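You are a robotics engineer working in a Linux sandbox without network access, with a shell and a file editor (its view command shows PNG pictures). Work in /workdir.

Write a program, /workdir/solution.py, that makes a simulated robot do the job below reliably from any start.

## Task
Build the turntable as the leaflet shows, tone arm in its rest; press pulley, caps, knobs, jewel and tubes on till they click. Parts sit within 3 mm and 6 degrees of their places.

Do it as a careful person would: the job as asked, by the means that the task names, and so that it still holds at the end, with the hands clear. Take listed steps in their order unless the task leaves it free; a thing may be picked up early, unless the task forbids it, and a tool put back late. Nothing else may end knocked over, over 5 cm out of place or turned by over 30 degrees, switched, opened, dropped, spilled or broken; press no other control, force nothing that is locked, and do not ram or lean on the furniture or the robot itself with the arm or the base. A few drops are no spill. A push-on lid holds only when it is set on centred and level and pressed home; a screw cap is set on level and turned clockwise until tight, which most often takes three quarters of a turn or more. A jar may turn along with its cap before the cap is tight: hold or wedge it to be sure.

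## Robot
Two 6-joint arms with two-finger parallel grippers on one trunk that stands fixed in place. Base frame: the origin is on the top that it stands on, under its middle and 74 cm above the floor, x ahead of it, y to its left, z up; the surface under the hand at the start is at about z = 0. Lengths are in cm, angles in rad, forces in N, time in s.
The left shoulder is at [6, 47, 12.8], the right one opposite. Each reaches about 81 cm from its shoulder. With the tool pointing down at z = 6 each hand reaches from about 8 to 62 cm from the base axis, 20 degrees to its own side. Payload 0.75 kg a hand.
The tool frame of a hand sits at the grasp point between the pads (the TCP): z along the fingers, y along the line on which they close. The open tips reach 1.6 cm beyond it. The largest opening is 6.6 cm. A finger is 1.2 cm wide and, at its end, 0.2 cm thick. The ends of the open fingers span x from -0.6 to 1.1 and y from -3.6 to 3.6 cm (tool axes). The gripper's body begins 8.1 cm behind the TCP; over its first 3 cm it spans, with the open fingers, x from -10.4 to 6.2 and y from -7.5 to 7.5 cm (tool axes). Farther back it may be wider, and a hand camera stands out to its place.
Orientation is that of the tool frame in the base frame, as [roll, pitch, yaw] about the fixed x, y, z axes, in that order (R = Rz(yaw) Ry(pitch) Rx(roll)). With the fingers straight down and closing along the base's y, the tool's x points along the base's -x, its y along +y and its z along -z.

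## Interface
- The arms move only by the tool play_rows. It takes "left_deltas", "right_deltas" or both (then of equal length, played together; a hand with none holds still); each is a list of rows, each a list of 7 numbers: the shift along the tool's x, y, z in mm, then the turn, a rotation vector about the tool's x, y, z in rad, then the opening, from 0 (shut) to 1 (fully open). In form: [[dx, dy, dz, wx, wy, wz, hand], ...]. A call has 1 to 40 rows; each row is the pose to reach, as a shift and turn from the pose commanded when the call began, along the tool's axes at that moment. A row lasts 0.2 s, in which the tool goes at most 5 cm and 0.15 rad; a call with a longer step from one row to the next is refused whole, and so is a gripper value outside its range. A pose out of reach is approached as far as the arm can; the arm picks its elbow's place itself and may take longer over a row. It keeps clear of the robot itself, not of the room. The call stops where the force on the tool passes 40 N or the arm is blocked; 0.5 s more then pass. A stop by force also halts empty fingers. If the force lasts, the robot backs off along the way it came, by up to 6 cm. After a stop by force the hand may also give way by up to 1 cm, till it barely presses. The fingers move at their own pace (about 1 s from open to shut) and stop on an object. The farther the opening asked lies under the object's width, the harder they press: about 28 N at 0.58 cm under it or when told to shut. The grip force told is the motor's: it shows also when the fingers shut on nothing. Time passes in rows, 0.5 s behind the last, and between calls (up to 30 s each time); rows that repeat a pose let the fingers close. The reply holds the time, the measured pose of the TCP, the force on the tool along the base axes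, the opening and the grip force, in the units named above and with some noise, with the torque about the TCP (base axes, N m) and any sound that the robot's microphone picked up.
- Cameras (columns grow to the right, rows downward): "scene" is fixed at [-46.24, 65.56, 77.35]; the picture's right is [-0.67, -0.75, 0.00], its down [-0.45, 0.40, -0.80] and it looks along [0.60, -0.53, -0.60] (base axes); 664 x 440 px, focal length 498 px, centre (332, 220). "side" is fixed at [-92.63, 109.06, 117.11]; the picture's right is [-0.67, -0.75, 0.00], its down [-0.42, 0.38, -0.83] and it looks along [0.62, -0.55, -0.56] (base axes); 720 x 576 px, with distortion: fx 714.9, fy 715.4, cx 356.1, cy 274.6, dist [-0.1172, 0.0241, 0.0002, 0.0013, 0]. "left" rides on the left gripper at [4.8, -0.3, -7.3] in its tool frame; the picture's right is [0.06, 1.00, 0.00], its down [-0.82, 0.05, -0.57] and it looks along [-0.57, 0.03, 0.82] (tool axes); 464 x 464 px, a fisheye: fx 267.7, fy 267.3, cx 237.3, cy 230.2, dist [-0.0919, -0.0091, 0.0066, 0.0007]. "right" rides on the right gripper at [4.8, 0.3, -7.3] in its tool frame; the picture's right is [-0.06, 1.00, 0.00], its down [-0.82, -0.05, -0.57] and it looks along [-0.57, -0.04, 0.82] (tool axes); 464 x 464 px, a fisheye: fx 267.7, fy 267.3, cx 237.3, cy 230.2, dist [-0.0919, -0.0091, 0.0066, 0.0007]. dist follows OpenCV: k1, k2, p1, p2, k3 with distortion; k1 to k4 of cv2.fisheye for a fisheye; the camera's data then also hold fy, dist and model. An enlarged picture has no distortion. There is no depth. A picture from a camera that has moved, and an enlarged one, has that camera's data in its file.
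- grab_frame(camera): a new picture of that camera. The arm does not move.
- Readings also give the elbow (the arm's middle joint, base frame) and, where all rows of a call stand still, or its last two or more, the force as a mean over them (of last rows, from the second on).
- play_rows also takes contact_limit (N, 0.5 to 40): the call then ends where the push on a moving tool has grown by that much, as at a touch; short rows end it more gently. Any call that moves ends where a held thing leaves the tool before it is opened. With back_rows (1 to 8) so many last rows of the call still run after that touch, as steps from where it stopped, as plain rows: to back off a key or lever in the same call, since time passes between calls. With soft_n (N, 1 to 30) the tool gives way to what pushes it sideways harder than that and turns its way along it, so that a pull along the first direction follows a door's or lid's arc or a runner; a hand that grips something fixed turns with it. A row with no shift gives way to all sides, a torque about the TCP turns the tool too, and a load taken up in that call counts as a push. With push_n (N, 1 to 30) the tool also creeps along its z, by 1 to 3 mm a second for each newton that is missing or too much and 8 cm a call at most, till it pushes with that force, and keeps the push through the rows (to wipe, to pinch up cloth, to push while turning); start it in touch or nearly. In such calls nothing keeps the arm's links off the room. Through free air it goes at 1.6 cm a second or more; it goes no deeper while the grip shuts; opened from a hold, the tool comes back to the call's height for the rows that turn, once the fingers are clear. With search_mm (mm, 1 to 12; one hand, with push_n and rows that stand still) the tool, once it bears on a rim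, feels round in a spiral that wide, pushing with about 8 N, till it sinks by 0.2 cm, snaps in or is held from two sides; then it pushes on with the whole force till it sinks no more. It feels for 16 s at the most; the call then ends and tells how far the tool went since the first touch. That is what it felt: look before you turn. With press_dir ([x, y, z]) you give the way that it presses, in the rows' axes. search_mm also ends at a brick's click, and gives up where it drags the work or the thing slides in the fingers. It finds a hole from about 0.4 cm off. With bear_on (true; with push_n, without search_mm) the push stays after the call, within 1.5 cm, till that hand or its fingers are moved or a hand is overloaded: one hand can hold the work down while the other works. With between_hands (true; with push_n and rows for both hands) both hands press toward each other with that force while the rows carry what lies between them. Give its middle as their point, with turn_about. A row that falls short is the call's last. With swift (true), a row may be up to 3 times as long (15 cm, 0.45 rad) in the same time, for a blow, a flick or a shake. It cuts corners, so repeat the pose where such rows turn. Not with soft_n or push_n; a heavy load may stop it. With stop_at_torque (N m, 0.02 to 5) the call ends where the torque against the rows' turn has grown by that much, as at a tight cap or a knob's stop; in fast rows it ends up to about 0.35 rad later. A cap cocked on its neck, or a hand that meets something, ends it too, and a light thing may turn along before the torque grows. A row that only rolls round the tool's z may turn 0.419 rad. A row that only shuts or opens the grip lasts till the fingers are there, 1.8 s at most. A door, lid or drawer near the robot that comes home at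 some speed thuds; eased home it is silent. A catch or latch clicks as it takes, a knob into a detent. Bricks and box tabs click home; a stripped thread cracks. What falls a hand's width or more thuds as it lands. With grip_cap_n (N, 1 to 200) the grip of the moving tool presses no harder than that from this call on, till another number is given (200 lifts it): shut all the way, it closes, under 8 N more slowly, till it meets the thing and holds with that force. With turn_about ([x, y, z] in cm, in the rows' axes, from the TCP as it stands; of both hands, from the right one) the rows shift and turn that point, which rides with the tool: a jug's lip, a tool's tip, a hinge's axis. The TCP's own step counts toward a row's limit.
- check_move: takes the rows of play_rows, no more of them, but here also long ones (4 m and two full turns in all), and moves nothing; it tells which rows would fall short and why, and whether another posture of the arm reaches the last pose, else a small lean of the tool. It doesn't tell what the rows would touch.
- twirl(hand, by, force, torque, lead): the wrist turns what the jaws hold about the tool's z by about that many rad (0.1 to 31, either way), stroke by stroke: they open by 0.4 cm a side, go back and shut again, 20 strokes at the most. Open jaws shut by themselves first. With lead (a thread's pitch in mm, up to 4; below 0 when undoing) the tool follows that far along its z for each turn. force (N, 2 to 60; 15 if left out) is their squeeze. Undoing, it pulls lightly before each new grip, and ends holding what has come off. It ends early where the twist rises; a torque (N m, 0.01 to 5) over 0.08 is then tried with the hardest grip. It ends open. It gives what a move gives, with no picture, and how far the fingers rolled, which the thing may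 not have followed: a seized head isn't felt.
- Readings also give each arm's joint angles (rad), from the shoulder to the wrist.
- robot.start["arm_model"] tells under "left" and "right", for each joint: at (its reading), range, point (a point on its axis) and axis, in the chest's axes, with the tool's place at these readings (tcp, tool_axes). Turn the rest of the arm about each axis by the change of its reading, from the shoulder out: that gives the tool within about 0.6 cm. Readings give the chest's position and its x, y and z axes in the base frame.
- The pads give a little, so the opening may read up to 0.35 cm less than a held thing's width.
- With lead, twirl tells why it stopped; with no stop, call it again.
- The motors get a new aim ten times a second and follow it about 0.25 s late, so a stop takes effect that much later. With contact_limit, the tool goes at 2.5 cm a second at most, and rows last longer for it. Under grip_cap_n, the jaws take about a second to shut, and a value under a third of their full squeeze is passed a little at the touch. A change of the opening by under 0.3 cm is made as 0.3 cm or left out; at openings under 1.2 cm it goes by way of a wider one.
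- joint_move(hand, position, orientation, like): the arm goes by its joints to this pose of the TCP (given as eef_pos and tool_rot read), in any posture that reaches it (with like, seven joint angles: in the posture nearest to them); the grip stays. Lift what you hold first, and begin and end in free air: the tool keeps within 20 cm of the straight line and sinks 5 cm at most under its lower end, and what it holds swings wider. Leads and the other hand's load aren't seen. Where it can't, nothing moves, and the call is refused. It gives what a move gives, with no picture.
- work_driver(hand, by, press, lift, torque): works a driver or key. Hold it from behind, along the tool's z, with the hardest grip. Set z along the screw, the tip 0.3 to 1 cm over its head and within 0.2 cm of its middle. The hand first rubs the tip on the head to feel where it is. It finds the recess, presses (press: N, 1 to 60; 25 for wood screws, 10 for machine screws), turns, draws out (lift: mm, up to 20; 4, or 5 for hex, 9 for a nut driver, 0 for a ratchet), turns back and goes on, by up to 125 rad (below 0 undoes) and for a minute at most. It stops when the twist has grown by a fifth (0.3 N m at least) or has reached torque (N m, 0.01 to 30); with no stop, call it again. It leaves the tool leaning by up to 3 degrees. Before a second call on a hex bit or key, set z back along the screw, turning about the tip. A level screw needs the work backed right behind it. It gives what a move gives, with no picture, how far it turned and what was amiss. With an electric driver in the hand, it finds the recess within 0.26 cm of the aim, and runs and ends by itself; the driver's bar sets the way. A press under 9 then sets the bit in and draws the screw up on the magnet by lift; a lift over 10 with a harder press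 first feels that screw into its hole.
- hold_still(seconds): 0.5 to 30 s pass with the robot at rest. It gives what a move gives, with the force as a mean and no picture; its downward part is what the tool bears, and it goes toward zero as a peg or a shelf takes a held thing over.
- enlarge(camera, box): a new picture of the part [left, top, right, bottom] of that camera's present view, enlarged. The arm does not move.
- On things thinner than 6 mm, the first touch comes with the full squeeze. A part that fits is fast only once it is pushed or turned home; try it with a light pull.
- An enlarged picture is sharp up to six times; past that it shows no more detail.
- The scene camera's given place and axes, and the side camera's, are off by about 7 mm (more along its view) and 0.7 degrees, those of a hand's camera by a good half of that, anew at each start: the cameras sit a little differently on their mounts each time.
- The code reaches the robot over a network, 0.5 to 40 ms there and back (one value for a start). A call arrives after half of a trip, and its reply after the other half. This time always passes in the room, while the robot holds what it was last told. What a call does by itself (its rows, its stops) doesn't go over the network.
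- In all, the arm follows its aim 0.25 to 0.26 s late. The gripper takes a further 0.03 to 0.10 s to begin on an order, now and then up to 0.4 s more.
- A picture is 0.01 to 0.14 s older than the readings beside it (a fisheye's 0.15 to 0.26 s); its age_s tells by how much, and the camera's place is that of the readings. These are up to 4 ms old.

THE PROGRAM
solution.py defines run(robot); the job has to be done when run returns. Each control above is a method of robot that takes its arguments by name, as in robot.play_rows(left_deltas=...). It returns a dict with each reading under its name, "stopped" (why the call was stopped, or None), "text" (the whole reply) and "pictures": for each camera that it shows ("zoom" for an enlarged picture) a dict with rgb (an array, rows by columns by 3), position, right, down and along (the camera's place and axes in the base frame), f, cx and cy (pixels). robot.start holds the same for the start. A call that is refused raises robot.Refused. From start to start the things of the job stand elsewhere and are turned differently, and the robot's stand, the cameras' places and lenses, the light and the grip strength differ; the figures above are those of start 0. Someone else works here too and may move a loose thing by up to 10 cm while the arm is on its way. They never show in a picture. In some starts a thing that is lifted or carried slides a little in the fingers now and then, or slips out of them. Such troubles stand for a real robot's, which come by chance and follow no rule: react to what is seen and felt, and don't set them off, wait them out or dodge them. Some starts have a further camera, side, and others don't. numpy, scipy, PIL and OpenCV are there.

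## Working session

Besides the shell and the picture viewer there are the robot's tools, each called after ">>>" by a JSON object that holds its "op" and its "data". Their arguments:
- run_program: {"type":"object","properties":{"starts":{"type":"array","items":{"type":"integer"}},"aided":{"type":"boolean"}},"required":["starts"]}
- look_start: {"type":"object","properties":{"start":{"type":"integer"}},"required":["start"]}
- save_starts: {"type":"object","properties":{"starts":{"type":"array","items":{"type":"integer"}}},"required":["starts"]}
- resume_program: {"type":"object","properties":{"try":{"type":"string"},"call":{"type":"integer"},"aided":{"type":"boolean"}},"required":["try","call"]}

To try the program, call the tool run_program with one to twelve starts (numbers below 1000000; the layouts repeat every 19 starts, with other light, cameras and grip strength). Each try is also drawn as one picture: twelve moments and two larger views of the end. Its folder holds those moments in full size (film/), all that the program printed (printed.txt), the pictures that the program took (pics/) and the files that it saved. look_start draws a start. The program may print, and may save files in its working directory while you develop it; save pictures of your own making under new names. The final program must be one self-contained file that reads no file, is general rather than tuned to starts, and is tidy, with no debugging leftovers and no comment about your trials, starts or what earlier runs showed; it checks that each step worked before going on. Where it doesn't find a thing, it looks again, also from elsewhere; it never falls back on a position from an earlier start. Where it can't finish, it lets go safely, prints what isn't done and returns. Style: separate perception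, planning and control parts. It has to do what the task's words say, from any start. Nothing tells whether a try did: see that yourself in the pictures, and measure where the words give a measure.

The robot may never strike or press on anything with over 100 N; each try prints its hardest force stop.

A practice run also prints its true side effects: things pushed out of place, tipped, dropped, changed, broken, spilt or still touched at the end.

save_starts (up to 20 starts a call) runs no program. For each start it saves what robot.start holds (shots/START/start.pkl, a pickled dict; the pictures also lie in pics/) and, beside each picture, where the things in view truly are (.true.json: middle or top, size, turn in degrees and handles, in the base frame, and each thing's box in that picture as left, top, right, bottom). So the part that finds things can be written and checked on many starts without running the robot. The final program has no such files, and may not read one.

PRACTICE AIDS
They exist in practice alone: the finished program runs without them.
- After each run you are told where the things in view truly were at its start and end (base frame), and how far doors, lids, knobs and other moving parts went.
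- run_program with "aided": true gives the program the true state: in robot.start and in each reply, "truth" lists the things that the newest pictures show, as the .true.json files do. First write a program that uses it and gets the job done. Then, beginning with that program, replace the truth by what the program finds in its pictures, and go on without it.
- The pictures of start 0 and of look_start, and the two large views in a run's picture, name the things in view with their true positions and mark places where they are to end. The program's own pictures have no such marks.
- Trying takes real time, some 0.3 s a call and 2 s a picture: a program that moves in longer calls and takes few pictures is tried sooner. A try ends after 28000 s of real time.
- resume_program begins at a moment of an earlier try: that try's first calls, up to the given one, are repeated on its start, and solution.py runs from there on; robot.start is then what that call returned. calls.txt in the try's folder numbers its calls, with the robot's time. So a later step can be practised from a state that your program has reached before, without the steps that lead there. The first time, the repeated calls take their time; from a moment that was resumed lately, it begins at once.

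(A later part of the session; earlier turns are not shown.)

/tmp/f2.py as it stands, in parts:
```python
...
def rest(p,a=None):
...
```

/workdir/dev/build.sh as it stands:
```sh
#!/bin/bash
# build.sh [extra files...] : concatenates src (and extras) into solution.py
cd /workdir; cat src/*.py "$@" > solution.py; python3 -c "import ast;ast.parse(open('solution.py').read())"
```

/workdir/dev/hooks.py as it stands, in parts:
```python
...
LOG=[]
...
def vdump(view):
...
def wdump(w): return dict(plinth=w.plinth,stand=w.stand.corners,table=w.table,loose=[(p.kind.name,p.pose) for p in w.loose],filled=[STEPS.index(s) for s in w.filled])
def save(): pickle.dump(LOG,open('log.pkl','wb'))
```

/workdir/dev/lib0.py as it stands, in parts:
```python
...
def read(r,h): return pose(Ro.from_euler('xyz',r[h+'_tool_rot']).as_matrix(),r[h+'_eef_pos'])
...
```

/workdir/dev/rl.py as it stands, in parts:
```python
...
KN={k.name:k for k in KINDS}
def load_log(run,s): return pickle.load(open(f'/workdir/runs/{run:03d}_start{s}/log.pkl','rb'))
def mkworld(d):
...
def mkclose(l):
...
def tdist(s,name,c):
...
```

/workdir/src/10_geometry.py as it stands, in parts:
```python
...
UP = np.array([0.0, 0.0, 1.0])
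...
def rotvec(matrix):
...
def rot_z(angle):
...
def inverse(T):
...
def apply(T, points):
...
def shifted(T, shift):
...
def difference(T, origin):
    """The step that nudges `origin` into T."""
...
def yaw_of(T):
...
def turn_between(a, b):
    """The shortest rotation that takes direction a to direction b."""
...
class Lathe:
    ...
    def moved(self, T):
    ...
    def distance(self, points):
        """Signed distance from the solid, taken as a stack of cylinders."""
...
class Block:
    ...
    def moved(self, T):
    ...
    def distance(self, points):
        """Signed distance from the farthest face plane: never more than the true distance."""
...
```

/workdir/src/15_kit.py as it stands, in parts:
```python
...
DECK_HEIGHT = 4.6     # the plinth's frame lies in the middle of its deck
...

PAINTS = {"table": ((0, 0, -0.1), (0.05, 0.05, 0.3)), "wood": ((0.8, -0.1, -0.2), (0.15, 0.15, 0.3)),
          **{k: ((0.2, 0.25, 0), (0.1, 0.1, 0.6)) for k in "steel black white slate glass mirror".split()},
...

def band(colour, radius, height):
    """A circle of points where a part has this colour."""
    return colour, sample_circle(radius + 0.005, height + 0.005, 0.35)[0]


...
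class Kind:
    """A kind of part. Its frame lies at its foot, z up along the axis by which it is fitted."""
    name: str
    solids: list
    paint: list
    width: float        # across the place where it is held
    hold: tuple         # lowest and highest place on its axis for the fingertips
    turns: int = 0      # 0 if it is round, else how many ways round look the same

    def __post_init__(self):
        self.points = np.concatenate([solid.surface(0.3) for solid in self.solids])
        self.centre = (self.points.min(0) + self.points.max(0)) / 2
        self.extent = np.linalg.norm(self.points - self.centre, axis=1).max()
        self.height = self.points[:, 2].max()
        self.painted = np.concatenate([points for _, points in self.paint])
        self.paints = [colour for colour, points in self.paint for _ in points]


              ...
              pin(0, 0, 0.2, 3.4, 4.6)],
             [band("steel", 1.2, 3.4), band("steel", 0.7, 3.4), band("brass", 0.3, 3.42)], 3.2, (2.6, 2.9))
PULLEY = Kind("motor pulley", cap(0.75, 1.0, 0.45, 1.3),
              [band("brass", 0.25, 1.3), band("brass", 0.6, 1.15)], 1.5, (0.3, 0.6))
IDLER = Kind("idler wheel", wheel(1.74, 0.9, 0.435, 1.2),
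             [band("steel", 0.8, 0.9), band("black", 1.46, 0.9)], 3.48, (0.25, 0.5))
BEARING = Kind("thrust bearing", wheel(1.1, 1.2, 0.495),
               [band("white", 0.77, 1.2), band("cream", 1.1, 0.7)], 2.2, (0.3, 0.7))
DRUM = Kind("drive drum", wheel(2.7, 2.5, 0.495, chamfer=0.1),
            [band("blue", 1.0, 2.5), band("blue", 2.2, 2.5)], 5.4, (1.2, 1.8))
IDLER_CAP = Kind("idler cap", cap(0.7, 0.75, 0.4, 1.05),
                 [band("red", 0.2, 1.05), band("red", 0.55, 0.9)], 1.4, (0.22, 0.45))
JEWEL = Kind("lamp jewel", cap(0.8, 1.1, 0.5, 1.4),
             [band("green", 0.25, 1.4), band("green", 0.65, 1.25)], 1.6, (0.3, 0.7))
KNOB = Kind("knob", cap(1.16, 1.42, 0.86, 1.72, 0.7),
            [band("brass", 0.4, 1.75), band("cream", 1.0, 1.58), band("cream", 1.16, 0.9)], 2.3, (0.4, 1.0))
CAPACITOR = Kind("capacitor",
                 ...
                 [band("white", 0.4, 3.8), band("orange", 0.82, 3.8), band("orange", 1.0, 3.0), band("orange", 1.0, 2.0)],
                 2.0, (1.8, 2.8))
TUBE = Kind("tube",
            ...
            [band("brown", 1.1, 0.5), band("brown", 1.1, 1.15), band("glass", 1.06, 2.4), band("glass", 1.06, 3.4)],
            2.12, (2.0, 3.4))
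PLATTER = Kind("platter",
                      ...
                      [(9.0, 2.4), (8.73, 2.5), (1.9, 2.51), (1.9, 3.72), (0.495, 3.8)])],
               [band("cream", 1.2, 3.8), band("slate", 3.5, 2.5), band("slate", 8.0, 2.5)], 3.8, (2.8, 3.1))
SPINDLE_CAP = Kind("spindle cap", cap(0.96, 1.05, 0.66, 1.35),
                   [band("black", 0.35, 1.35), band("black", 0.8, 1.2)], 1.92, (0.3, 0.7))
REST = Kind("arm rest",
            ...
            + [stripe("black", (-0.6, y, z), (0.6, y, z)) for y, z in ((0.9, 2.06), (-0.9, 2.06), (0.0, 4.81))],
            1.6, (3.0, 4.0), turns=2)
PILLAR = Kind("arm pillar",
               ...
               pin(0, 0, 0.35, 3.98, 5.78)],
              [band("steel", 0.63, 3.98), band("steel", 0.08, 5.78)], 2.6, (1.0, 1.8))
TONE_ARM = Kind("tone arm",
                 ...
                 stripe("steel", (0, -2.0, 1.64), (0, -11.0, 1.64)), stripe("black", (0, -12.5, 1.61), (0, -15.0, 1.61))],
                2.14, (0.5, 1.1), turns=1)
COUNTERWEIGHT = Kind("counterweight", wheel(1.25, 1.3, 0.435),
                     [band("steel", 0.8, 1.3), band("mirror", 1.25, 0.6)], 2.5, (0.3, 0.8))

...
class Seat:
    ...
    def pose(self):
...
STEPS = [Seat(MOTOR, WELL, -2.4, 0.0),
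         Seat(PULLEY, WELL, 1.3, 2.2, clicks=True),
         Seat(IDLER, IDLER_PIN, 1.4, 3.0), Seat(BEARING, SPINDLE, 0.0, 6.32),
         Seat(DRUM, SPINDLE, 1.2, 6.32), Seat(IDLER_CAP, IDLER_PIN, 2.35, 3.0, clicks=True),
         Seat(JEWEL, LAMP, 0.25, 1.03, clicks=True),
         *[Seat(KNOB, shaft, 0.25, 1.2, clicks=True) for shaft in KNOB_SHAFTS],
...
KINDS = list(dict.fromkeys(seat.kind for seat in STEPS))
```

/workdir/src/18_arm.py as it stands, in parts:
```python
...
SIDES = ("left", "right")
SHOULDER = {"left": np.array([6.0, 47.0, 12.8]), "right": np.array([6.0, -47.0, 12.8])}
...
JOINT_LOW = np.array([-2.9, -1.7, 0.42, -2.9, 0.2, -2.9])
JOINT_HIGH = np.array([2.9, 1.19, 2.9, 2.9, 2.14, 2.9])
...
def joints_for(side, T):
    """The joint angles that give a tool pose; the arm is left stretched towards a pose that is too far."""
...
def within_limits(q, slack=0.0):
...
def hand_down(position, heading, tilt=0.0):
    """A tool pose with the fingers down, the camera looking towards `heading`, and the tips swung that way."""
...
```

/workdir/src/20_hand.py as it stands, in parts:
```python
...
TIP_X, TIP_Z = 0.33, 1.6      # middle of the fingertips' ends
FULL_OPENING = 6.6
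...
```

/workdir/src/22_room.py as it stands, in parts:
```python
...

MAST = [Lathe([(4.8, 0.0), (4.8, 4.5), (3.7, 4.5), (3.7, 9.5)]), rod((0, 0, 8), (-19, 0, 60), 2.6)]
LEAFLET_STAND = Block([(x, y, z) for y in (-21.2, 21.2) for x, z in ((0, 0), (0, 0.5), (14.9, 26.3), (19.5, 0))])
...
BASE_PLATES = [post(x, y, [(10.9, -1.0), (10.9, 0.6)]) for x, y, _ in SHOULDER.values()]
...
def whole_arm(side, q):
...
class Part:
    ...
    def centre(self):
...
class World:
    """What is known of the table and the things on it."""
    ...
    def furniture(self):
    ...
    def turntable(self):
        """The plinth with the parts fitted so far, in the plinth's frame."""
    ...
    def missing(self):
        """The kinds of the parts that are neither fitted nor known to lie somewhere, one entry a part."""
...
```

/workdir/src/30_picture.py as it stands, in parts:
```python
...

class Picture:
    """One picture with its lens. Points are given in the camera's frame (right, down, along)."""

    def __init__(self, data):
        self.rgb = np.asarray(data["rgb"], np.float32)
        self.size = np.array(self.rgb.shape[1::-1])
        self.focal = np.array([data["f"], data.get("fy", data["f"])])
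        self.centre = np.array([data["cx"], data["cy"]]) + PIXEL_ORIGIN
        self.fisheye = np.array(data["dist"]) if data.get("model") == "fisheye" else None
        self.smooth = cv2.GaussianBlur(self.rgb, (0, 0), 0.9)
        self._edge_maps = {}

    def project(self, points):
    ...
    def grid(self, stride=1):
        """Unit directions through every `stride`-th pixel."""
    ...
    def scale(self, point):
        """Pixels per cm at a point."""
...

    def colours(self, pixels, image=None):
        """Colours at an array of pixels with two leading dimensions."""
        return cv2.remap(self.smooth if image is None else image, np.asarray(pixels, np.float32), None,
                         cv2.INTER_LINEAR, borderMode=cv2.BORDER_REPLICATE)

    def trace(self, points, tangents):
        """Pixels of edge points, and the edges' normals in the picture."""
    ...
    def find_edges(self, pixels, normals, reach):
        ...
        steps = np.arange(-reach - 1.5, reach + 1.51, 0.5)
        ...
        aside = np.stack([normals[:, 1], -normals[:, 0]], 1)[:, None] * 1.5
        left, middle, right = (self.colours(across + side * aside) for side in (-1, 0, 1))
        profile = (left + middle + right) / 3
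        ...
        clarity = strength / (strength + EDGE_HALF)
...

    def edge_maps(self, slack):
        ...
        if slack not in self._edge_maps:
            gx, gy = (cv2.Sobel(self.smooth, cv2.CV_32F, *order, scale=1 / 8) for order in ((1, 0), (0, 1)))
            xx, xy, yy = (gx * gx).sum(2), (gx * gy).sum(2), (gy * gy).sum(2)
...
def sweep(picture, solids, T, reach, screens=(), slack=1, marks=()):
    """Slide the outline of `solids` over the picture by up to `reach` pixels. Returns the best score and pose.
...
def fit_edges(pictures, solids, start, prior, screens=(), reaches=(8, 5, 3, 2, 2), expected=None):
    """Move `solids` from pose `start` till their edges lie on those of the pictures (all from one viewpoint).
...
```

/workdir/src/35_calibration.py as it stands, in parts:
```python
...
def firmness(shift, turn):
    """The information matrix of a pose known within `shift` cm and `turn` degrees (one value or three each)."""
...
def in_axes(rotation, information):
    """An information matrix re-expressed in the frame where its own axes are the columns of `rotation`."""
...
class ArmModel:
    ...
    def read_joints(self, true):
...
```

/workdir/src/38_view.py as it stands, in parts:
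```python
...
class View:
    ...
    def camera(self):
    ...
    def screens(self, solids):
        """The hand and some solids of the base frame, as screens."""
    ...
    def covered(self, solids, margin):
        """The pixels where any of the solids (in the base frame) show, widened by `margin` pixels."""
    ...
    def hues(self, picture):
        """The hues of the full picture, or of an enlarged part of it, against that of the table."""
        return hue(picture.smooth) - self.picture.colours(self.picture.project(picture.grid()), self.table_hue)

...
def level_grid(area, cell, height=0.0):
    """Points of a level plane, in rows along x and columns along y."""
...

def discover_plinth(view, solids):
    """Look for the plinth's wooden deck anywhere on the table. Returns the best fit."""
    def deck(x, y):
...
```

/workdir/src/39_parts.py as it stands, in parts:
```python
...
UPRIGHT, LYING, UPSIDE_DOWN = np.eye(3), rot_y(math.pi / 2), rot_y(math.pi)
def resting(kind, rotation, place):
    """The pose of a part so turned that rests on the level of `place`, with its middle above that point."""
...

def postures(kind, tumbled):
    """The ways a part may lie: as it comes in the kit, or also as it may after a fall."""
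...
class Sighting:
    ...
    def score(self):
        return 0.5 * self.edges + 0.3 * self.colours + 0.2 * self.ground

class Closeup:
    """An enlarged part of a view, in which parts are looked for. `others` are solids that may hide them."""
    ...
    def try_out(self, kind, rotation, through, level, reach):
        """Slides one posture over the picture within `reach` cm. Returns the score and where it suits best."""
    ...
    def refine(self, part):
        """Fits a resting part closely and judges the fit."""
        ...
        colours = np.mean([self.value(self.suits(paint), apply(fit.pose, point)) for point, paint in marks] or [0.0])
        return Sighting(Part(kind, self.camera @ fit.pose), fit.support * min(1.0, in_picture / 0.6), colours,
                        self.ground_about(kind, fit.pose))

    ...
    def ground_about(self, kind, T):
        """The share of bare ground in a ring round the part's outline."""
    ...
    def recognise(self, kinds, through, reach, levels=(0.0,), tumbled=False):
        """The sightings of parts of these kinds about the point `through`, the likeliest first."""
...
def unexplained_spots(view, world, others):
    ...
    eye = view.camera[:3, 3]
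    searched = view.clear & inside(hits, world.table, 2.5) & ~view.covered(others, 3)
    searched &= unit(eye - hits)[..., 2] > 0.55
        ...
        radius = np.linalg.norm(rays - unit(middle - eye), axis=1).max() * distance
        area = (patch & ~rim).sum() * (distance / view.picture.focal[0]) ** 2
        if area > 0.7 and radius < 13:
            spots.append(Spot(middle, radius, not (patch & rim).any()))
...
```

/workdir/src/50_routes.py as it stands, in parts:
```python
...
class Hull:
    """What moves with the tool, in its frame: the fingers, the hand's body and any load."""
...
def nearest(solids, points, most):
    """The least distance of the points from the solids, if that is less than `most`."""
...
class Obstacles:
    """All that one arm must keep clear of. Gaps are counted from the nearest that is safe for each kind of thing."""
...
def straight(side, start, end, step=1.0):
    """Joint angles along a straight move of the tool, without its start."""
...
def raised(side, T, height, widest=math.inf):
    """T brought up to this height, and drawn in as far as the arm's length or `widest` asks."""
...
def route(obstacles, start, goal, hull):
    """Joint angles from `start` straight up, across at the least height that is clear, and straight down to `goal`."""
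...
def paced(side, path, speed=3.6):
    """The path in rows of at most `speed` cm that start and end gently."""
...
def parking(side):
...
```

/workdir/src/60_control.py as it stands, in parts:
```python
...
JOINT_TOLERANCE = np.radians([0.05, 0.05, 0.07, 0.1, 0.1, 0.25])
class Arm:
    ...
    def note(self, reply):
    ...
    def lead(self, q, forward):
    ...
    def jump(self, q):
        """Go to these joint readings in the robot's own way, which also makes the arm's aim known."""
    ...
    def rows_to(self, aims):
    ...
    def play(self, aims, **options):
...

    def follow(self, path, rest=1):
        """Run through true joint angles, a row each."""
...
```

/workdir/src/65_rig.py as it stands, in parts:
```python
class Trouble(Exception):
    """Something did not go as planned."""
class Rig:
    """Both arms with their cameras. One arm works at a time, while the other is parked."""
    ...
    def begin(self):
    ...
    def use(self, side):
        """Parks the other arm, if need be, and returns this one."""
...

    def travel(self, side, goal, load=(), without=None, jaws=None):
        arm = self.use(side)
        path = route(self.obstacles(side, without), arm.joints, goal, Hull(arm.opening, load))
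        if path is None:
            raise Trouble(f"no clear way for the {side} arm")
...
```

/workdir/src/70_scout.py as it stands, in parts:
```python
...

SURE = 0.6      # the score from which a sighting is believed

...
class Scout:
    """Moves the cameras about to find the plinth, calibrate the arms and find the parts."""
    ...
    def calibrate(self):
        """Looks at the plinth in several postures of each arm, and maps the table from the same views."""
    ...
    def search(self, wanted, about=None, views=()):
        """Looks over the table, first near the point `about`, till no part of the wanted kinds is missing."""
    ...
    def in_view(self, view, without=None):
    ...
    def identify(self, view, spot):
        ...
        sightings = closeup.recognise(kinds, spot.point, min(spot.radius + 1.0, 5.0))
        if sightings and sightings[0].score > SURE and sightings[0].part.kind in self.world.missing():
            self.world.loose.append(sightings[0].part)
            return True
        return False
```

```bash
cd /workdir; python3 - <<'E'
p='/workdir/src/15_kit.py'; s=open(p).read()
a=s.index('PAINTS = '); b=s.index('def band(')
s=s[:a]+'''# Hues against that of the green table (see `hue`): the usual one, and its spread.
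PAINTS = {"table": ((0.0, 0.0, -0.1), (0.05, 0.05, 0.35)), "wood": ((0.75, -0.12, -0.3), (0.17, 0.13, 0.35)),
          "black": ((0.16, 0.21, -0.8), (0.06, 0.07, 0.32)), "steel": ((0.15, 0.21, 0.2), (0.05, 0.05, 0.33)),
          "cream": ((0.19, 0.08, 0.25), (0.06, 0.07, 0.4)), "glass": ((0.1, 0.13, -0.38), (0.06, 0.08, 0.28)),
          "brass": ((0.41, -0.8, -0.4), (0.11, 0.28, 0.45)), "brown": ((0.37, 0.01, -0.8), (0.11, 0.08, 0.3)),
          "orange": ((0.62, -0.38, -0.25), (0.13, 0.18, 0.4)), "red": ((1.15, 0.07, -0.48), (0.16, 0.11, 0.32)),
          "green": ((-0.83, -0.48, -0.48), (0.18, 0.12, 0.3)), "blue": ((-0.2, 0.53, -0.15), (0.12, 0.12, 0.35))}


'''+s[b:]
s=s.replace('"slate"','"black"').replace('"white"','"steel"').replace(', band("mirror", 1.25, 0.6)','').replace(', band("cream", 1.1, 0.7)','')
open(p,'w').write(s)
p='/workdir/src/30_picture.py'; s=open(p).read()
s=s.replace('''        self._edge_maps = {}
''','''        self.evened = self.smooth * np.float32(np.clip(140 / (np.percentile(self.rgb, 75) + 1), 0.8, 2.2))
        self._edge_maps = {}
''')
s=s.replace('''    def colours(self, pixels, image=None):
        """Colours at an array of pixels with two leading dimensions."""
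        return cv2.remap(self.smooth if image is None else image, np.asarray(pixels, np.float32), None,
                         cv2.INTER_LINEAR, borderMode=cv2.BORDER_REPLICATE)

''','')
s=s.replace('self.colours(across + side * aside)','values_at(self.evened, across + side * aside)').replace('cv2.Sobel(self.smooth,','cv2.Sobel(self.evened,')
s=s.replace('class Picture:','''def values_at(image, pixels):
    """An image's values at an array of pixels with two leading dimensions."""
    return cv2.remap(image, np.asarray(pixels, np.float32), None, cv2.INTER_LINEAR, borderMode=cv2.BORDER_REPLICATE)


class Picture:''')
open(p,'w').write(s)
p='/workdir/src/38_view.py'; s=open(p).read()
s=s.replace('self.picture.colours(self.picture.project(picture.grid()), self.table_hue)','values_at(self.table_hue, self.picture.project(picture.grid()))')
open(p,'w').write(s)
p='/workdir/src/22_room.py'; s=open(p).read()
s=s.replace('(4.8, 0.0), (4.8, 4.5), (3.7, 4.5), (3.7, 9.5)','(5.0, 0.0), (5.0, 4.8), (3.8, 4.8), (3.8, 9.5)')
open(p,'w').write(s)
p='/workdir/src/39_parts.py'; s=open(p).read()
s=s.replace('''        area = (patch & ~rim).sum() * (distance / view.picture.focal[0]) ** 2
        if area > 0.7 and radius < 13:''','''        inner = cv2.distanceTransform((patch & ~rim).astype(np.uint8), cv2.DIST_L2, 3) * distance / view.picture.focal[0]
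        if inner.max() > 0.45 and radius < 13:''')
s=s.replace('~view.covered(others, 3)','~view.covered(others, 4)')
open(p,'w').write(s)
E
cat > dev/rectest.py <<'E'
exec(open('/workdir/dev/rl.py').read())
import sys,collections
good=collections.defaultdict(list); bad=[]; marg=[]
for run,s in eval(sys.argv[1]):
    L=load_log(run,s)
    for i,l in enumerate(L):
        if l['what']!='rec': continue
        c,W=mkclose(l); r=c.recognise([KN[n] for n in l['kinds']],l['through'],l['reach'])
        if not r: continue
        b=r[0]; n=b.part.kind.name; d=tdist(s,n,b.part.centre)
        ok=d is not None and np.linalg.norm(d)<1.5 or n in('tube','knob') and b.score>0.55
        if ok:
            good[n].append(round(b.score,2)); o=[x for x in r if x.part.kind is not b.part.kind and np.linalg.norm(x.part.centre-b.part.centre)<2]
            if o: marg.append((round(b.score-o[0].score,2),n,o[0].part.kind.name,round(o[0].score,2)))
        else: bad.append((round(b.score,2),n,s,i,round(b.edges,2),round(float(b.colours),2),round(b.ground,2)))
for n in good: print(n,sorted(map(float,good[n])))
print([tuple(map(str,x)) for x in sorted(bad)[-6:]]); print([tuple(map(str,x)) for x in sorted(marg)[:8]])
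E
python3 dev/rectest.py "[(11,s) for s in (2,4)]" > /tmp/o1 & python3 dev/rectest.py "[(11,s) for s in (5,6)]"; wait; cat /tmp/o1
```

```text
thrust bearing [0.6299999952316284, 0.7200000286102295]
platter [0.8199999928474426, 0.8399999737739563]
spindle cap [0.6899999976158142, 0.7200000286102295, 0.73, 0.7300000190734863]
motor [0.5799999833106995, 0.6299999952316284, 0.6299999952316284, 0.6399999856948853, 0.6399999856948853, 0.6399999856948853, 0.6700000166893005, 0.6800000071525574, 0.6899999976158142, 0.7799999713897705]
motor pulley [0.7300000190734863, 0.7400000095367432]
tube [0.5899999737739563, 0.6000000238418579, 0.6200000047683716, 0.6299999952316284, 0.6299999952316284, 0.6399999856948853, 0.6499999761581421, 0.6499999761581421, 0.6600000262260437, 0.6600000262260437, 0.6700000166893005, 0.699999988079071, 0.7099999785423279, 0.7300000190734863]
counterweight [0.5899999737739563, 0.7200000286102295, 0.7200000286102295, 0.7400000095367432]
arm rest [0.5600000023841858, 0.6100000143051147, 0.6200000047683716, 0.6700000166893005, 0.6800000071525574]
capacitor [0.7400000095367432, 0.7900000214576721]
idler cap [0.8100000023841858]
lamp jewel [0.7599999904632568, 0.7699999809265137]
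arm pillar [0.7699999809265137, 0.7799999713897705]
knob [0.7599999904632568, 0.7699999809265137, 0.7799999713897705, 0.7799999713897705, 0.8100000023841858, 0.8100000023841858]
drive drum [0.6899999976158142, 0.75, 0.7599999904632568]
idler wheel [0.7699999809265137, 0.8199999928474426]
tone arm [0.59, 0.6899999976158142, 0.699999988079071, 0.7200000286102295]
[('0.45', 'arm rest', '5', '41', '0.28', '0.84', '0.28'), ('0.45', 'tube', '6', '21', '0.23', '0.53', '0.86'), ('0.46', 'tube', '5', '54', '0.34', '0.59', '0.59'), ('0.5', 'arm rest', '5', '38', '0.18', '0.83', '0.8'), ('0.53', 'arm rest', '6', '58', '0.14', '0.97', '0.86'), ('0.8', 'idler cap', '6', '28', '0.67', '0.92', '0.94')]
[('0.12', 'tube', 'arm rest', '0.5'), ('0.14', 'counterweight', 'thrust bearing', '0.44'), ('0.14', 'thrust bearing', 'counterweight', '0.49'), ('0.14', 'thrust bearing', 'counterweight', '0.59'), ('0.14', 'tube', 'arm rest', '0.46'), ('0.15', 'counterweight', 'thrust bearing', '0.56'), ('0.15', 'tube', 'arm rest', '0.48'), ('0.16', 'counterweight', 'thrust bearing', '0.56')]
counterweight [0.6899999976158142, 0.6899999976158142]
tube [0.6600000262260437, 0.6600000262260437, 0.6700000166893005, 0.6700000166893005, 0.6800000071525574, 0.699999988079071, 0.7300000190734863]
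arm pillar [0.7400000095367432, 0.75]
knob [0.7400000095367432, 0.75, 0.7799999713897705, 0.800000011920929, 0.8100000023841858, 0.8299999833106995]
thrust bearing [0.7200000286102295, 0.7400000095367432]
idler wheel [0.8100000023841858, 0.8500000238418579]
tone arm [0.65, 0.7099999785423279, 0.7900000214576721]
capacitor [0.7699999809265137, 0.800000011920929]
drive drum [0.7699999809265137, 0.8199999928474426]
platter [0.75, 0.8700000047683716]
motor [0.6800000071525574, 0.75]
idler cap [0.7699999809265137, 0.800000011920929]
arm rest [0.5899999737739563, 0.6100000143051147, 0.6800000071525574, 0.7099999785423279, 0.7200000286102295]
lamp jewel [0.6899999976158142, 0.75]
spindle cap [0.7300000190734863, 0.7400000095367432]
motor pulley [0.7400000095367432, 0.7599999904632568]
[('0.38', 'arm rest', '2', '36', '0.11', '0.94', '0.22'), ('0.38', 'tube', '4', '31', '0.13', '0.43', '0.93'), ('0.43', 'tube', '2', '44', '0.04', '1.0', '0.53'), ('0.48', 'arm pillar', '2', '40', '0.21', '0.95', '0.47'), ('0.49', 'arm rest', '2', '48', '0.07', '0.9', '0.94'), ('0.5', 'arm rest', '2', '39', '0.08', '0.92', '0.92')]
[('0.12', 'thrust bearing', 'counterweight', '0.6'), ('0.14', 'counterweight', 'thrust bearing', '0.54'), ('0.14', 'counterweight', 'thrust bearing', '0.55'), ('0.16', 'tube', 'counterweight', '0.5'), ('0.17', 'thrust bearing', 'counterweight', '0.57'), ('0.19', 'tube', 'counterweight', '0.49'), ('0.19', 'tube', 'thrust bearing', '0.48'), ('0.21', 'idler wheel', 'counterweight', '0.6')]
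```

```bash
cd /workdir; python3 - <<'E'
p='/workdir/src/39_parts.py'; s=open(p).read()
s=s.replace("return 0.5 * self.edges + 0.3 * self.colours + 0.2 * self.ground","return self.edges ** 0.5 * self.colours ** 0.3 * self.ground ** 0.2")
s=s.replace('''def postures(kind''','''def settled(kind, T):
    """A sighted pose, levelled to the nearest way in which the part can rest."""
    axis = T[:3, 2]
    if abs(axis[2]) > 0.7:
        rotation = turn_between(axis, UP * np.sign(axis[2])) @ T[:3, :3]
    else:
        rotation = rot_z(math.atan2(axis[1], axis[0])) @ LYING
        if kind.turns:
            rotation = rotation @ rot_z(math.pi / 2 * round(yaw_of(rotation.T @ T[:3, :3]) / (math.pi / 2)))
    return pose(apply(T, kind.centre) - rotation @ kind.centre, rotation)


def postures(kind''')
s=s.replace("return Sighting(Part(kind, self.camera @ fit.pose), fit.support * min(1.0, in_picture / 0.6), colours,\n                        self.ground_about(kind, fit.pose))",
"return Sighting(Part(kind, settled(kind, self.camera @ fit.pose)), fit.support * min(1.0, in_picture / 0.6),\n                        float(colours), self.ground_about(kind, fit.pose))")
s=s.rstrip('\n')+'''


def sight_held(view, kind, grip):
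    """Fit a held part near `grip`, its pose in the tool's frame. Returns that pose anew, and the fit."""
    to_camera = inverse(view.model.camera)
    prior = in_axes(to_camera[:3, :3], firmness((0.2, 0.08, 0.12), (1.0, 2.5, 1.0)))
    fit = fit_edges([view.picture], kind.solids, to_camera @ grip, prior, [view.hand], (8, 6, 4, 3, 2, 2))
    return view.model.camera @ fit.pose, fit


'''
open(p,'w').write(s)
p='/workdir/src/70_scout.py'; s=open(p).read()
s=s.replace("SURE = 0.6 ","SURE = 0.52")
s=s.replace('''        if sightings and sightings[0].score > SURE and sightings[0].part.kind in self.world.missing():
            self.world.loose.append(sightings[0].part)
            return True
        return False
''','''        return bool(sightings) and sightings[0].score > SURE and self.world.take_note(sightings[0].part)
''')
open(p,'w').write(s)
p='/workdir/src/22_room.py'; s=open(p).read()
s=s.rstrip('\n')+'''

    def take_note(self, part):
        """Enters a sighted part. Returns whether that told anything new."""
        for known in self.loose:
            if known.kind is part.kind and np.linalg.norm(known.centre - part.centre) < 1.8:
                known.pose = part.pose
                return False
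        if part.kind not in self.missing():
            return False
        self.loose.append(part)
        return True


'''
open(p,'w').write(s)
p='/workdir/src/15_kit.py'; s=open(p).read()
s=s.replace('''    width: float        # across the place where it is held
    hold: tuple         # lowest and highest place on its axis for the fingertips
''','''    widths: dict        # between the fingers, for each way round that it may be held
    hold: float         # how high above its foot the fingertips end
''')
for a,b in (('3.2, (2.6, 2.9))','{0: 3.2}, 2.65)'),('1.5, (0.3, 0.6))','{0: 1.5}, 0.35)'),('3.48, (0.25, 0.5))','{0: 3.48}, 0.25)'),('2.2, (0.3, 0.7))','{0: 2.2}, 0.35)'),
  ('5.4, (1.2, 1.8))','{0: 5.4}, 1.4)'),('1.4, (0.22, 0.45))','{0: 1.4}, 0.22)'),('1.6, (0.3, 0.7))','{0: 1.6}, 0.35)'),('2.3, (0.4, 1.0))','{0: 2.3}, 0.5)'),('2.0, (1.8, 2.8))','{0: 2.0}, 2.0)'),
  ('2.12, (2.0, 3.4))','{0: 2.12}, 2.3)'),('3.8, (2.8, 3.1))','{0: 3.8}, 2.8)'),('1.92, (0.3, 0.7))','{0: 1.92}, 0.35)'),('1.6, (3.0, 4.0), turns=2)','{0: 1.12, 90: 1.6}, 3.0, turns=2)'),
  ('2.6, (1.0, 1.8))','{0: 2.6}, 1.3)'),('2.14, (0.5, 1.1), turns=1)','{90: 2.14, -90: 2.14}, 0.6, turns=1)'),('2.5, (0.3, 0.8))','{0: 2.5}, 0.4)')):
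    assert a in s,a; s=s.replace(a,b)
open(p,'w').write(s)
E
cat > src/55_moves.py <<'E'
# =============================================================================
# Planning: how to hold a part, and by which moves to bring it to its seat
# =============================================================================

PINCH = np.array([TIP_X, 0.0, TIP_Z - 0.3])     # the point of the tool that is put on a part's axis
CLEARANCE = 1.1                                 # by which the fingers are opened wider than a part
SLIGHT_TILTS = (0, 12, -12, 20, -20, 30, -30)
STEEP_TILTS = tuple(sign * tilt for tilt in (35, 42, 50, 58, 75, 90, 105, 125, 135, 145, 165, 180) for sign in (1, -1))


@dataclass(frozen=True)
class Grip:
    """A way of holding a part: the arm, the way round the part, and the hand's tilt from its axis (degrees)."""
    side: str
    spin: int
    tilt: int

    def tool(self, kind):
        """The tool's pose in the part's frame."""
        tilt = math.radians(self.tilt)
        overhang = 0.3 * abs(math.cos(tilt)) + 0.5 * abs(math.sin(tilt))
        height = max(kind.hold + 0.3, min(kind.hold, 0.2) + overhang)
        if abs(self.tilt) > 110:
            height = min(height, kind.height - 0.2 - overhang)
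        return hand_down(UP * height, math.radians(self.spin), tilt) @ pose(-PINCH)


@dataclass
class Stance:
    """The tool's pose for a grip on a part that rests somewhere, and how awkward that is."""
    tool: np.ndarray
    cost: float


class Station:
    """A pose in which a part rests, to be taken from or brought to. `rise` is the straight way above it."""

    def __init__(self, planner, kind, at, rise):
        self.planner, self.kind, self.pose, self.rise = planner, kind, at, rise
        self._stances = {}

    def stance(self, grip):
        """The best stance for this grip, or None."""
        if grip not in self._stances:
            self._stances[grip] = self.find_stance(grip)
        return self._stances[grip]

    def find_stance(self, grip):
        kind, side, held = self.kind, grip.side, grip.tool(self.kind)
        options = []
        for turn in np.arange(kind.turns or 24) * 2 * math.pi / (kind.turns or 24):
            tool = self.pose @ pose(rotation=rot_z(turn)) @ held
            if abs(tool[2, 1]) < 0.1 and tool[2, 2] < -0.5:
                q, above = joints_for(side, tool), joints_for(side, shifted(tool, UP * self.rise))
                if within_limits(q) and within_limits(above) and np.abs(q - above).max() < 1.0:
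                    options.append((posture_cost(q) + 2 * math.acos(max(-1.0, min(1.0, -tool[2, 2]))) ** 2, tool))
        hull, obstacles, stances = Hull(opening_for(kind, grip)), self.planner.obstacles[side], []
        for cost, tool in sorted(options, key=lambda option: option[0]):
            gap = 1.0
            for height in (0.0, 1.5, 3.5, 6.0, 9.0):
                if gap > 0.2:
                    gap = obstacles.gap(joints_for(side, raised(side, tool, tool[2, 3] + height)), hull, gap)
            if gap > 0.2:
                stances.append(Stance(tool, cost + 1.5 * (1.0 - gap) ** 3))
            if len(stances) >= 6 and min(stance.cost for stance in stances) <= cost:
                break
        stances.sort(key=lambda stance: stance.cost)
        return next((stance for stance in stances[:8] if self.planner.in_reach(side, stance.tool)), None)


def opening_for(kind, grip):
    return min(kind.widths[grip.spin] + CLEARANCE, FULL_OPENING)


def posture_cost(q):
    """Small for joints that are well within their limits and a hand that is not rolled far."""
    margin = np.minimum(q - JOINT_LOW, JOINT_HIGH - q)
    return float((np.maximum(0.3 - margin, 0) ** 2).sum() * 3 + 0.02 * q[5] ** 2)


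@dataclass
class Move:
    """One pick and place. `seat` is None if the part is only put down to be taken anew."""
    part: Part
    grip: Grip
    pick: np.ndarray      # the tool's poses
    place: np.ndarray
    seat: Seat
    cost: float           # of this move and those that must follow


class Planner:
    """Finds the cheapest chain of moves that brings a part to its seat, by way of free places if need be."""

    MOVE_COST = 1.0

    def __init__(self, world, part, obstacles, in_reach):
        self.world, self.part, self.kind = world, part, part.kind
        self.obstacles, self.in_reach = obstacles, in_reach
        self.upright = part.pose[2, 2] > 0.7
        tilts = SLIGHT_TILTS + (() if self.upright else STEEP_TILTS)
        self.grips = [Grip(side, spin, tilt) for tilt in tilts for side in SIDES for spin in self.kind.widths]

    def link(self, start, end, limit):
        """The cheapest single move between two stations that costs less than `limit`: cost, grip and stances."""
        best = None
        for grip in self.grips:
            floor = sum(2 * math.acos(min(1.0, abs((at.pose @ grip.tool(self.kind))[2, 2]))) ** 2
                        for at in (start, end) if abs(at.pose[2, 2]) > 0.7)
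            if self.MOVE_COST + floor < limit and start.stance(grip) and end.stance(grip):
                cost = self.MOVE_COST + start.stance(grip).cost + end.stance(grip).cost
                if cost < limit:
                    limit, best = cost, (cost, grip, start.stance(grip).tool, end.stance(grip).tool)
        return best

    def first_move(self, seat):
        start = Station(self, self.kind, self.part.pose, 1.5)
        goal = Station(self, self.kind, self.world.plinth @ seat.pose, seat.mouth - seat.height + 1.0)
        best, stops = None, None
        queue = [(0.0, start, None)]
        while queue:
            queue.sort(key=lambda entry: entry[0])
            spent, here, first = queue.pop(0)
            limit = (best.cost if best else 30.0) - spent
            last = self.link(here, goal, limit)
            if last:
                best = Move(self.part, *(first or last)[1:], None if first else seat, spent + last[0])
                limit = last[0]
            if limit > 2 * self.MOVE_COST + (0.0 if self.upright else 2.0):
                stops = self.free_stations() if stops is None else stops
                for stop in list(stops):
                    step = self.link(here, stop, limit - self.MOVE_COST)
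                    if step:
                        stops.remove(stop)
                        queue.append((spent + step[0], stop, first or step))
        return best

    def free_stations(self):
        """Free places for the part, handy for the one arm, for the other or for both, in each useful posture."""
        kind = self.kind
        headings = [rot_z(k * math.pi / 3) for k in range(6)]
        rotations = headings if kind.turns else [UPRIGHT]
        if not self.upright:
            rotations = rotations + [heading @ LYING for heading in headings]
        return [Station(self, kind, resting(kind, rotation, place), 1.5)
                for place in free_places(self.world, self.part) for rotation in rotations]


def free_places(world, part):
    """A few roomy points on the table or the deck."""
    reach = np.linalg.norm((part.kind.points - part.kind.centre)[:, :2], axis=1).max()
    reach = reach if part.pose[2, 2] > 0.7 else part.kind.extent
    on_table = level_grid(((10.0, 56.0), (-50.0, 50.0)), 2.0).reshape(-1, 3)
    on_deck = level_grid(((-15.0, 15.1), (-9.0, 9.1)), 1.5).reshape(-1, 3)
    things = world.things(part)
    places = np.concatenate([on_table, apply(world.plinth, on_deck)])
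    room = np.full(len(places), 6.0 + reach)
    for solid in things[1:] + world.furniture() + BASE_PLATES:
        for height in (-0.1, 0.5, 2.0, 4.0):
            room = np.minimum(room, solid.distance(places + UP * height))
    room[:len(on_table)] = np.minimum(room[:len(on_table)], things[0].distance(on_table + 2 * UP) - 0.5)
    room[len(on_table):] = np.minimum(room[len(on_table):], ([17, 11] - np.abs(on_deck[:, :2])).min(1) + 0.5)
    away = np.array([np.linalg.norm((places - SHOULDER[side])[:, :2], axis=1) for side in SIDES])
    chosen = []
    for awkward in (np.abs(away - 38).max(0), *np.abs(away - 38)):
        cost = np.where(room > reach + 1.8, 0.25 * np.maximum(awkward, 8) - (room - reach), np.inf)
        for _ in range(3):
            if np.isfinite(cost.min()):
                chosen.append(places[np.argmin(cost)])
                cost[np.linalg.norm(places - chosen[-1], axis=1) < 7] = np.inf
    return chosen


E
cat > /tmp/t.py <<'E'
exec(open('/workdir/dev/rl.py').read())
import time,sys
for s in (2,6,4):
    W=mkworld(load_log(11,s)[-1]['world']); print('start',s)
    for p in W.loose: p.pose=settled(p.kind,p.pose)
    for seat in STEPS:
        part=[p for p in W.loose if p.kind is seat.kind][0]; t=time.time(); o=[]
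        for k in range(4):
            O={h:Obstacles(h,W,whole_arm(SIDES[h=='left'],parking(SIDES[h=='left'])),part) for h in SIDES}
            m=Planner(W,part,O,lambda s,T:True).first_move(seat)
            if m is None: o.append('NONE'); break
            o.append('%s%d c%.1f'%(m.grip.side[0],m.grip.tilt,m.cost))
            if m.seat: break
            part.pose=m.place@inverse(m.pick)@part.pose; o.append(str(part.centre.round()))
        print('  ',seat.kind.name[-8:],*o,'%.1fs'%(time.time()-t),end=';'); W.loose.remove(part); W.filled.append(seat)
    print()
E
python3 /tmp/t.py
```

```text
start 2
   motor l0 c1.7 0.7s;   r pulley r12 c1.8 1.3s;   er wheel l0 c1.3 1.0s;    bearing l0 c1.1 0.3s;   ive drum l0 c1.0 0.1s;   dler cap r12 c1.8 1.4s;   mp jewel r0 c1.4 1.6s;   knob r12 c1.2 0.5s;   knob r0 c1.0 0.2s;   knob r0 c1.0 0.2s;   apacitor r0 c1.0 0.2s;   tube r90 c4.6 [10. 10.  1.] l50 c3.5 8.4s;   tube NONE 0.2s;   tube r-50 c3.6 0.8s;   platter l0 c1.0 0.2s;   ndle cap r0 c1.4 1.2s;   arm rest r0 c1.0 0.1s;   m pillar r0 c1.0 0.2s;   tone arm r-30 c2.6 0.2s;   erweight r0 c1.0 0.4s;
start 6
   motor l0 c1.7 0.8s;   r pulley r0 c2.3 [26.  2.  5.] l0 c1.1 7.1s;   er wheel l0 c1.2 0.9s;    bearing l0 c1.1 0.3s;   ive drum l0 c1.1 0.1s;   dler cap r20 c2.2 3.0s;   mp jewel r0 c1.4 1.5s;   knob r20 c1.6 0.7s;   knob r0 c1.0 0.2s;   knob r0 c1.0 0.2s;   apacitor r0 c1.0 0.2s;   tube r-58 c3.9 0.2s;   tube r90 c4.6 [ 40. -50.   1.] r50 c3.6 10.3s;   tube r50 c3.6 0.8s;   platter l0 c1.0 0.2s;   ndle cap r12 c1.5 0.8s;   arm rest r0 c1.0 0.1s;   m pillar r0 c1.0 0.2s;   tone arm NONE 0.1s;   erweight r0 c1.1 0.3s;
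start 4
   motor l0 c1.7 0.6s;   r pulley r0 c2.3 [12.  6.  1.] l0 c1.1 4.0s;   er wheel l0 c1.2 0.9s;    bearing l0 c1.2 0.3s;   ive drum l0 c1.0 0.2s;   dler cap l30 c2.7 9.0s;   mp jewel r0 c1.6 1.6s;   knob l12 c1.4 0.9s;   knob r0 c1.0 0.2s;   knob r0 c1.1 0.2s;   apacitor r-12 c2.2 [ 10. -10.   2.] l0 c1.0 2.7s;   tube r50 c3.6 0.5s;   tube r50 c3.6 0.9s;   tube r-58 c3.8 0.4s;   platter l0 c1.0 0.2s;   ndle cap l-12 c1.9 2.6s;   arm rest r0 c1.0 0.2s;   m pillar r12 c1.2 0.5s;   tone arm r-20 c1.7 0.2s;   erweight l0 c1.1 0.5s;
```

```bash
cd /workdir; python3 - <<'E'
p='/workdir/src/60_control.py'; s=open(p).read()
a=s.index('    def follow(')
s=s[:a]+'''    def follow(self, path, rest=1, free=True):
        """Run through true joint angles, a row each. In `free` air, what the joints miss trims their leads."""
        at, aim, aims = self.read, self.aim, []
        way = np.zeros(6, int)
        for q in map(self.model.read_joints, path):
            moves, forward = np.abs(q - at) > JOINT_TOLERANCE, q > at
            aim, at = np.where(moves, q + self.lead(q, forward), aim), np.where(moves, q, at)
            way = np.where(moves, np.where(forward, 1, -1), way)
            aims.append(aim)
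        self.play(aims + [aim] * rest)
        if free:
            self.trim += 0.45 * np.clip(at - self.read, -0.02, 0.02) * [way > 0, way < 0]

    def reach(self, *poses, speed=2.0, **options):
        """Take the tool through these poses in straight lines."""
        poses = [self.pose, *poses]
        path = [self.joints] + [q for a, b in zip(poses, poses[1:]) for q in straight(self.side, a, b)]
        self.follow(paced(self.side, path, speed), **options)

    def settle(self, goal, aside=0.06, along=0.1):
        """Correct the tool till it is near enough to the goal, sideways and in height."""
        for _ in range(3):
            miss = goal[:3, 3] - self.pose[:3, 3]
            if np.linalg.norm(miss[:2]) < aside and abs(miss[2]) < along:
                break
            self.follow([joints_for(self.side, goal)])

    def set_jaws(self, opening):
        self.jaws = opening / FULL_OPENING
        self.play([self.aim])

    def resync(self):
        """Make the aim known again after a call that moved it by itself. The tool must be in free air."""
        self.jump(self.read)


'''
open(p,'w').write(s)
p='/workdir/src/65_rig.py'; s=open(p).read()
s=s.replace('''    def travel(self, side, goal, load=(), without=None, jaws=None):
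        arm = self.use(side)
        path = route(self.obstacles(side, without), arm.joints, goal, Hull(arm.opening, load))
''','''    def in_reach(self, side, tool):
        """Whether the robot lets the tool go there; near its own body it is asked."""
        arm = self.arms[side]
        hand = apply(tool, Hull.BODY_POINTS)
        if np.linalg.norm((hand - SHOULDER[side])[:, :2], axis=1).min() > 19 and nearest(MAST, hand, 8.0) >= 8.0:
            return True
        above = joints_for(side, raised(side, tool, 20.0))
        path = [*np.linspace(arm.joints, above, 6)[1:], joints_for(side, tool)]
        rows = arm.rows_to([arm.model.read_joints(q) for q in path])
        return "every row is in reach" in self.robot.check_move(**{f"{side}_deltas": rows})["text"]

    def travel(self, side, goal, load=()):
        arm = self.use(side)
        path = route(self.obstacles(side), arm.joints, goal, Hull(max(arm.opening, arm.jaws * FULL_OPENING), load))
''')
open(p,'w').write(s)
p='/workdir/src/38_view.py'; s=open(p).read()
s=s.replace('def discover_plinth(','''def sight_seat(view, solids, plinth, seat, screens):
    """Fit the plinth from close by, where it is already known within a few millimetres. Returns its pose and the fit."""
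    local = pose((*seat.place, 0.0))
    solids, back = moved(solids, inverse(local)), inverse(view.camera)
    expected = back @ plinth @ local
    prior = in_axes(back[:3, :3], firmness((0.7, 0.7, 0.15), (0.3, 0.3, 1.5)))
    start = sweep(view.picture, solids, expected, 1.2 * view.picture.scale(expected[:3, 3]), screens, slack=3)[1]
    fits = [fit_edges([view.picture], solids, at, prior, screens, (10, 7, 5, 3, 2, 2), expected) for at in (start, expected)]
    fit = max(fits, key=lambda fit: fit.support)
    return view.camera @ fit.pose @ inverse(local), fit


def discover_plinth(''')
open(p,'w').write(s)
E
cat > exp/e8.py <<'E'
def say(*a): print(*[np.round(x,2).tolist() if isinstance(x,(np.ndarray,float,np.floating)) else x for x in a])
def snd(r):
    t=r['text']; k=[x for x in t.replace('\n',' | ').split(' | ') if not any(x.startswith(p) for p in ('time_s','left_','right_','chest'))]
    return ' | '.join(k)[:230]
class Fitter:
    def __init__(self,rig,scout): self.rig,self.scout,self.world=rig,scout,rig.world
    def plan(self,seat):
        moves=[]
        for part in self.world.loose:
            if part.kind is seat.kind:
                m=Planner(self.world,part,{h:self.rig.obstacles(h,part) for h in SIDES},self.rig.in_reach).first_move(seat)
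                if m: moves.append(m)
        if not moves: raise Trouble('no plan')
        return min(moves,key=lambda m:m.cost)
    def look(self,side,what,**k):
        v=self.rig.look(side); LOG.append(dict(what=what,**vdump(v),world=wdump(self.world),**k)); return v
    def pick(self,move):
        side,part=move.grip.side,move.part; kind=part.kind; arm=self.rig.use(side)
        arm.jaws=opening_for(kind,move.grip)/FULL_OPENING
        rise=apply(part.pose,kind.points)[:,2].max()-apply(move.pick,PINCH)[2]+2.2
        self.rig.travel(side,joints_for(side,raised(side,move.pick,move.pick[2,3]+rise)))
        v=self.look(side,'hover',kind=kind.name,pose=part.pose)
        c=Closeup(v,v.picture,self.scout.in_view(v,part)); level=apply(part.pose,kind.points)[:,2].min(); level=0.0 if level<2 else DECK_HEIGHT
        s=c.refine(c.try_out(kind,part.pose[:3,:3],part.centre,level,1.5)[1])
        d=s.part.centre-part.centre
        if s.score<SURE: raise Trouble('not there %.2f'%s.score)
        goal=s.part.pose@inverse(part.pose)@move.pick; part.pose=s.part.pose
        arm.reach(raised(side,goal,goal[2,3]+rise-1.0),shifted(goal,UP*1.0),goal,speed=1.5); e0=goal[:3,3]-arm.pose[:3,3]
        arm.settle(goal,0.12,0.1); e1=goal[:3,3]-arm.pose[:3,3]; o0=arm.opening
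        arm.set_jaws(0.0); arm.play([arm.aim])
        grip=inverse(arm.pose)@part.pose; grip[1,3]-=(grip@inverse(inverse(move.pick)@part.pose)@np.eye(4))[1,3]*0
        nominal=inverse(goal)@part.pose; grip[1,3]=nominal[1,3]
        say(' pick',move.grip.side,move.grip.tilt,'s',s.score,'d',d,'e',e0,e1,'op',o0,arm.opening,'w',kind.widths[move.grip.spin],'F',arm.reply[side+'_grip_force'])
        self.world.loose.remove(part)
        return grip
    def lower(self,move,grip):
        side,kind=move.grip.side,move.part.kind; arm=self.rig.arms[side]
        self.rig.travel(side,joints_for(side,shifted(move.place,UP*1.0)),moved(kind.solids,grip))
        arm.reach(move.place,speed=0.8,free=False); move.part.pose=settled(kind,arm.pose@grip)
        arm.set_jaws(opening_for(kind,move.grip)); arm.reach(raised(side,arm.pose,arm.pose[2,3]+3)); self.world.loose.append(move.part)
        say(' laid',move.part.centre)
    def insert(self,move,grip):
        side,kind,seat=move.grip.side,move.part.kind,move.seat; arm=self.rig.arms[side]; depth=seat.mouth-seat.height
        hover=raised(side,move.place,move.place[2,3]+depth+1.2)
        self.rig.travel(side,joints_for(side,hover),moved(kind.solids,grip))
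        if arm.reply['stopped']: say('  stopped',arm.reply['stopped'])
        for attempt in range(3):
            v=self.look(side,'seat',kind=kind.name,grip=grip,step=STEPS.index(seat))
            g,hf=sight_held(v,kind,grip); dg=difference(g,grip); grip=g
            P,pf=sight_seat(v,self.world.turntable(),self.world.plinth,seat,[v.hand,(kind.solids,hf.pose)])
            at=P@seat.pose; dp=at[:3,3]-(self.world.plinth@seat.pose)[:3,3]
            now=arm.pose@grip
            if kind.turns: R=min((at[:3,:3]@rot_z(k*2*math.pi/kind.turns) for k in range(kind.turns)),key=lambda R:np.linalg.norm(rotvec(R@now[:3,:3].T)))
            else: R=turn_between(now[:3,2],at[:3,2])@now[:3,:3]
            goal=lambda h: pose(at[:3,3]+at[:3,2]*(h-seat.height),R)@inverse(grip)
            foot=lambda: apply(inverse(P),(arm.pose@grip)[:3,3])-[*seat.place,0]
            arm.reach(goal(seat.mouth+0.4),speed=0.8); e0=foot(); arm.settle(goal(seat.mouth+0.4),0.06,0.2); e1=foot()
            h=max(seat.mouth-0.6,seat.height); arm.reach(goal(h),speed=0.25,free=False); e2=foot()
            say(' held',hf.support,dg[:3],np.degrees(dg[3:]).round(1),'plinth',pf.support,pf.count,dp,'foot',e0,e1,e2,'want',h)
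            if seat.clicks or e2[2]<h+0.3: break
            arm.reach(hover)
        if h>seat.height+0.01: arm.reach(goal(seat.height),speed=0.6,free=False)
        e3=foot(); t0=snd(arm.reply)
        down=(arm.pose[:3,:3].T@-UP).tolist()
        arm.note(self.rig.robot.play_rows(**{side+'_deltas':[[0]*6+[0]]*8},push_n=24 if seat.clicks else 6,press_dir=down))
        e4=foot(); say(' down',e3,t0,'push',e4,'nominal',seat.height,snd(arm.reply),'F',np.array(arm.reply[side+'_contact_force']))
        v=self.look(side,'pushed',kind=kind.name,grip=grip,step=STEPS.index(seat)); g,hf=sight_held(v,kind,grip); dg=difference(g,grip)
        arm.set_jaws(kind.widths[move.grip.spin]+0.8)
        arm.aim=arm.read.copy(); arm.reach(raised(side,arm.pose,arm.pose[2,3]+kind.height-kind.hold+2.5),free=False); arm.resync(); arm.play([arm.aim])
        self.world.filled.append(seat)
        v=self.look(side,'after',kind=kind.name,step=STEPS.index(seat))
        P,pf=sight_seat(v,self.world.turntable(),self.world.plinth,seat,[v.hand]); back=inverse(v.camera)
        f=fit_edges([v.picture],kind.solids,back@P@seat.pose,in_axes(back[:3,:3],firmness((0.02,0.02,0.5),(0.5,0.5,3))),v.screens(moved(self.world.turntable()[:-len(kind.solids)],P)),(12,8,6,4,3,2))
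        say(' slid',hf.support,dg[:3],np.degrees(dg[3:]).round(1),'after',f.support,apply(inverse(P),(v.camera@f.pose)[:3,3])-[*seat.place,0])
def run(robot):
    t0=time.time(); W=World(); rig=Rig(robot,W); sc=Scout(rig); F=Fitter(rig,sc)
    try:
        rig.begin(); views=sc.calibrate(); sc.search(KINDS,views=views); say('survey',time.time()-t0,[k.name for k in W.missing()])
        for seat in STEPS:
            say(seat.kind.name,round(time.time()-t0))
            try:
                for _ in range(3):
                    m=F.plan(seat); g=F.pick(m)
                    if m.seat: F.insert(m,g); break
                    F.lower(m,g)
            except Trouble as e: say(' TROUBLE',e)
    except Exception as e: print(traceback.format_exc()[-600:])
    LOG.append(dict(what='end',world=wdump(W))); save()
E
dev/build.sh dev/hooks.py exp/e8.py
```

```text
(no output)
```

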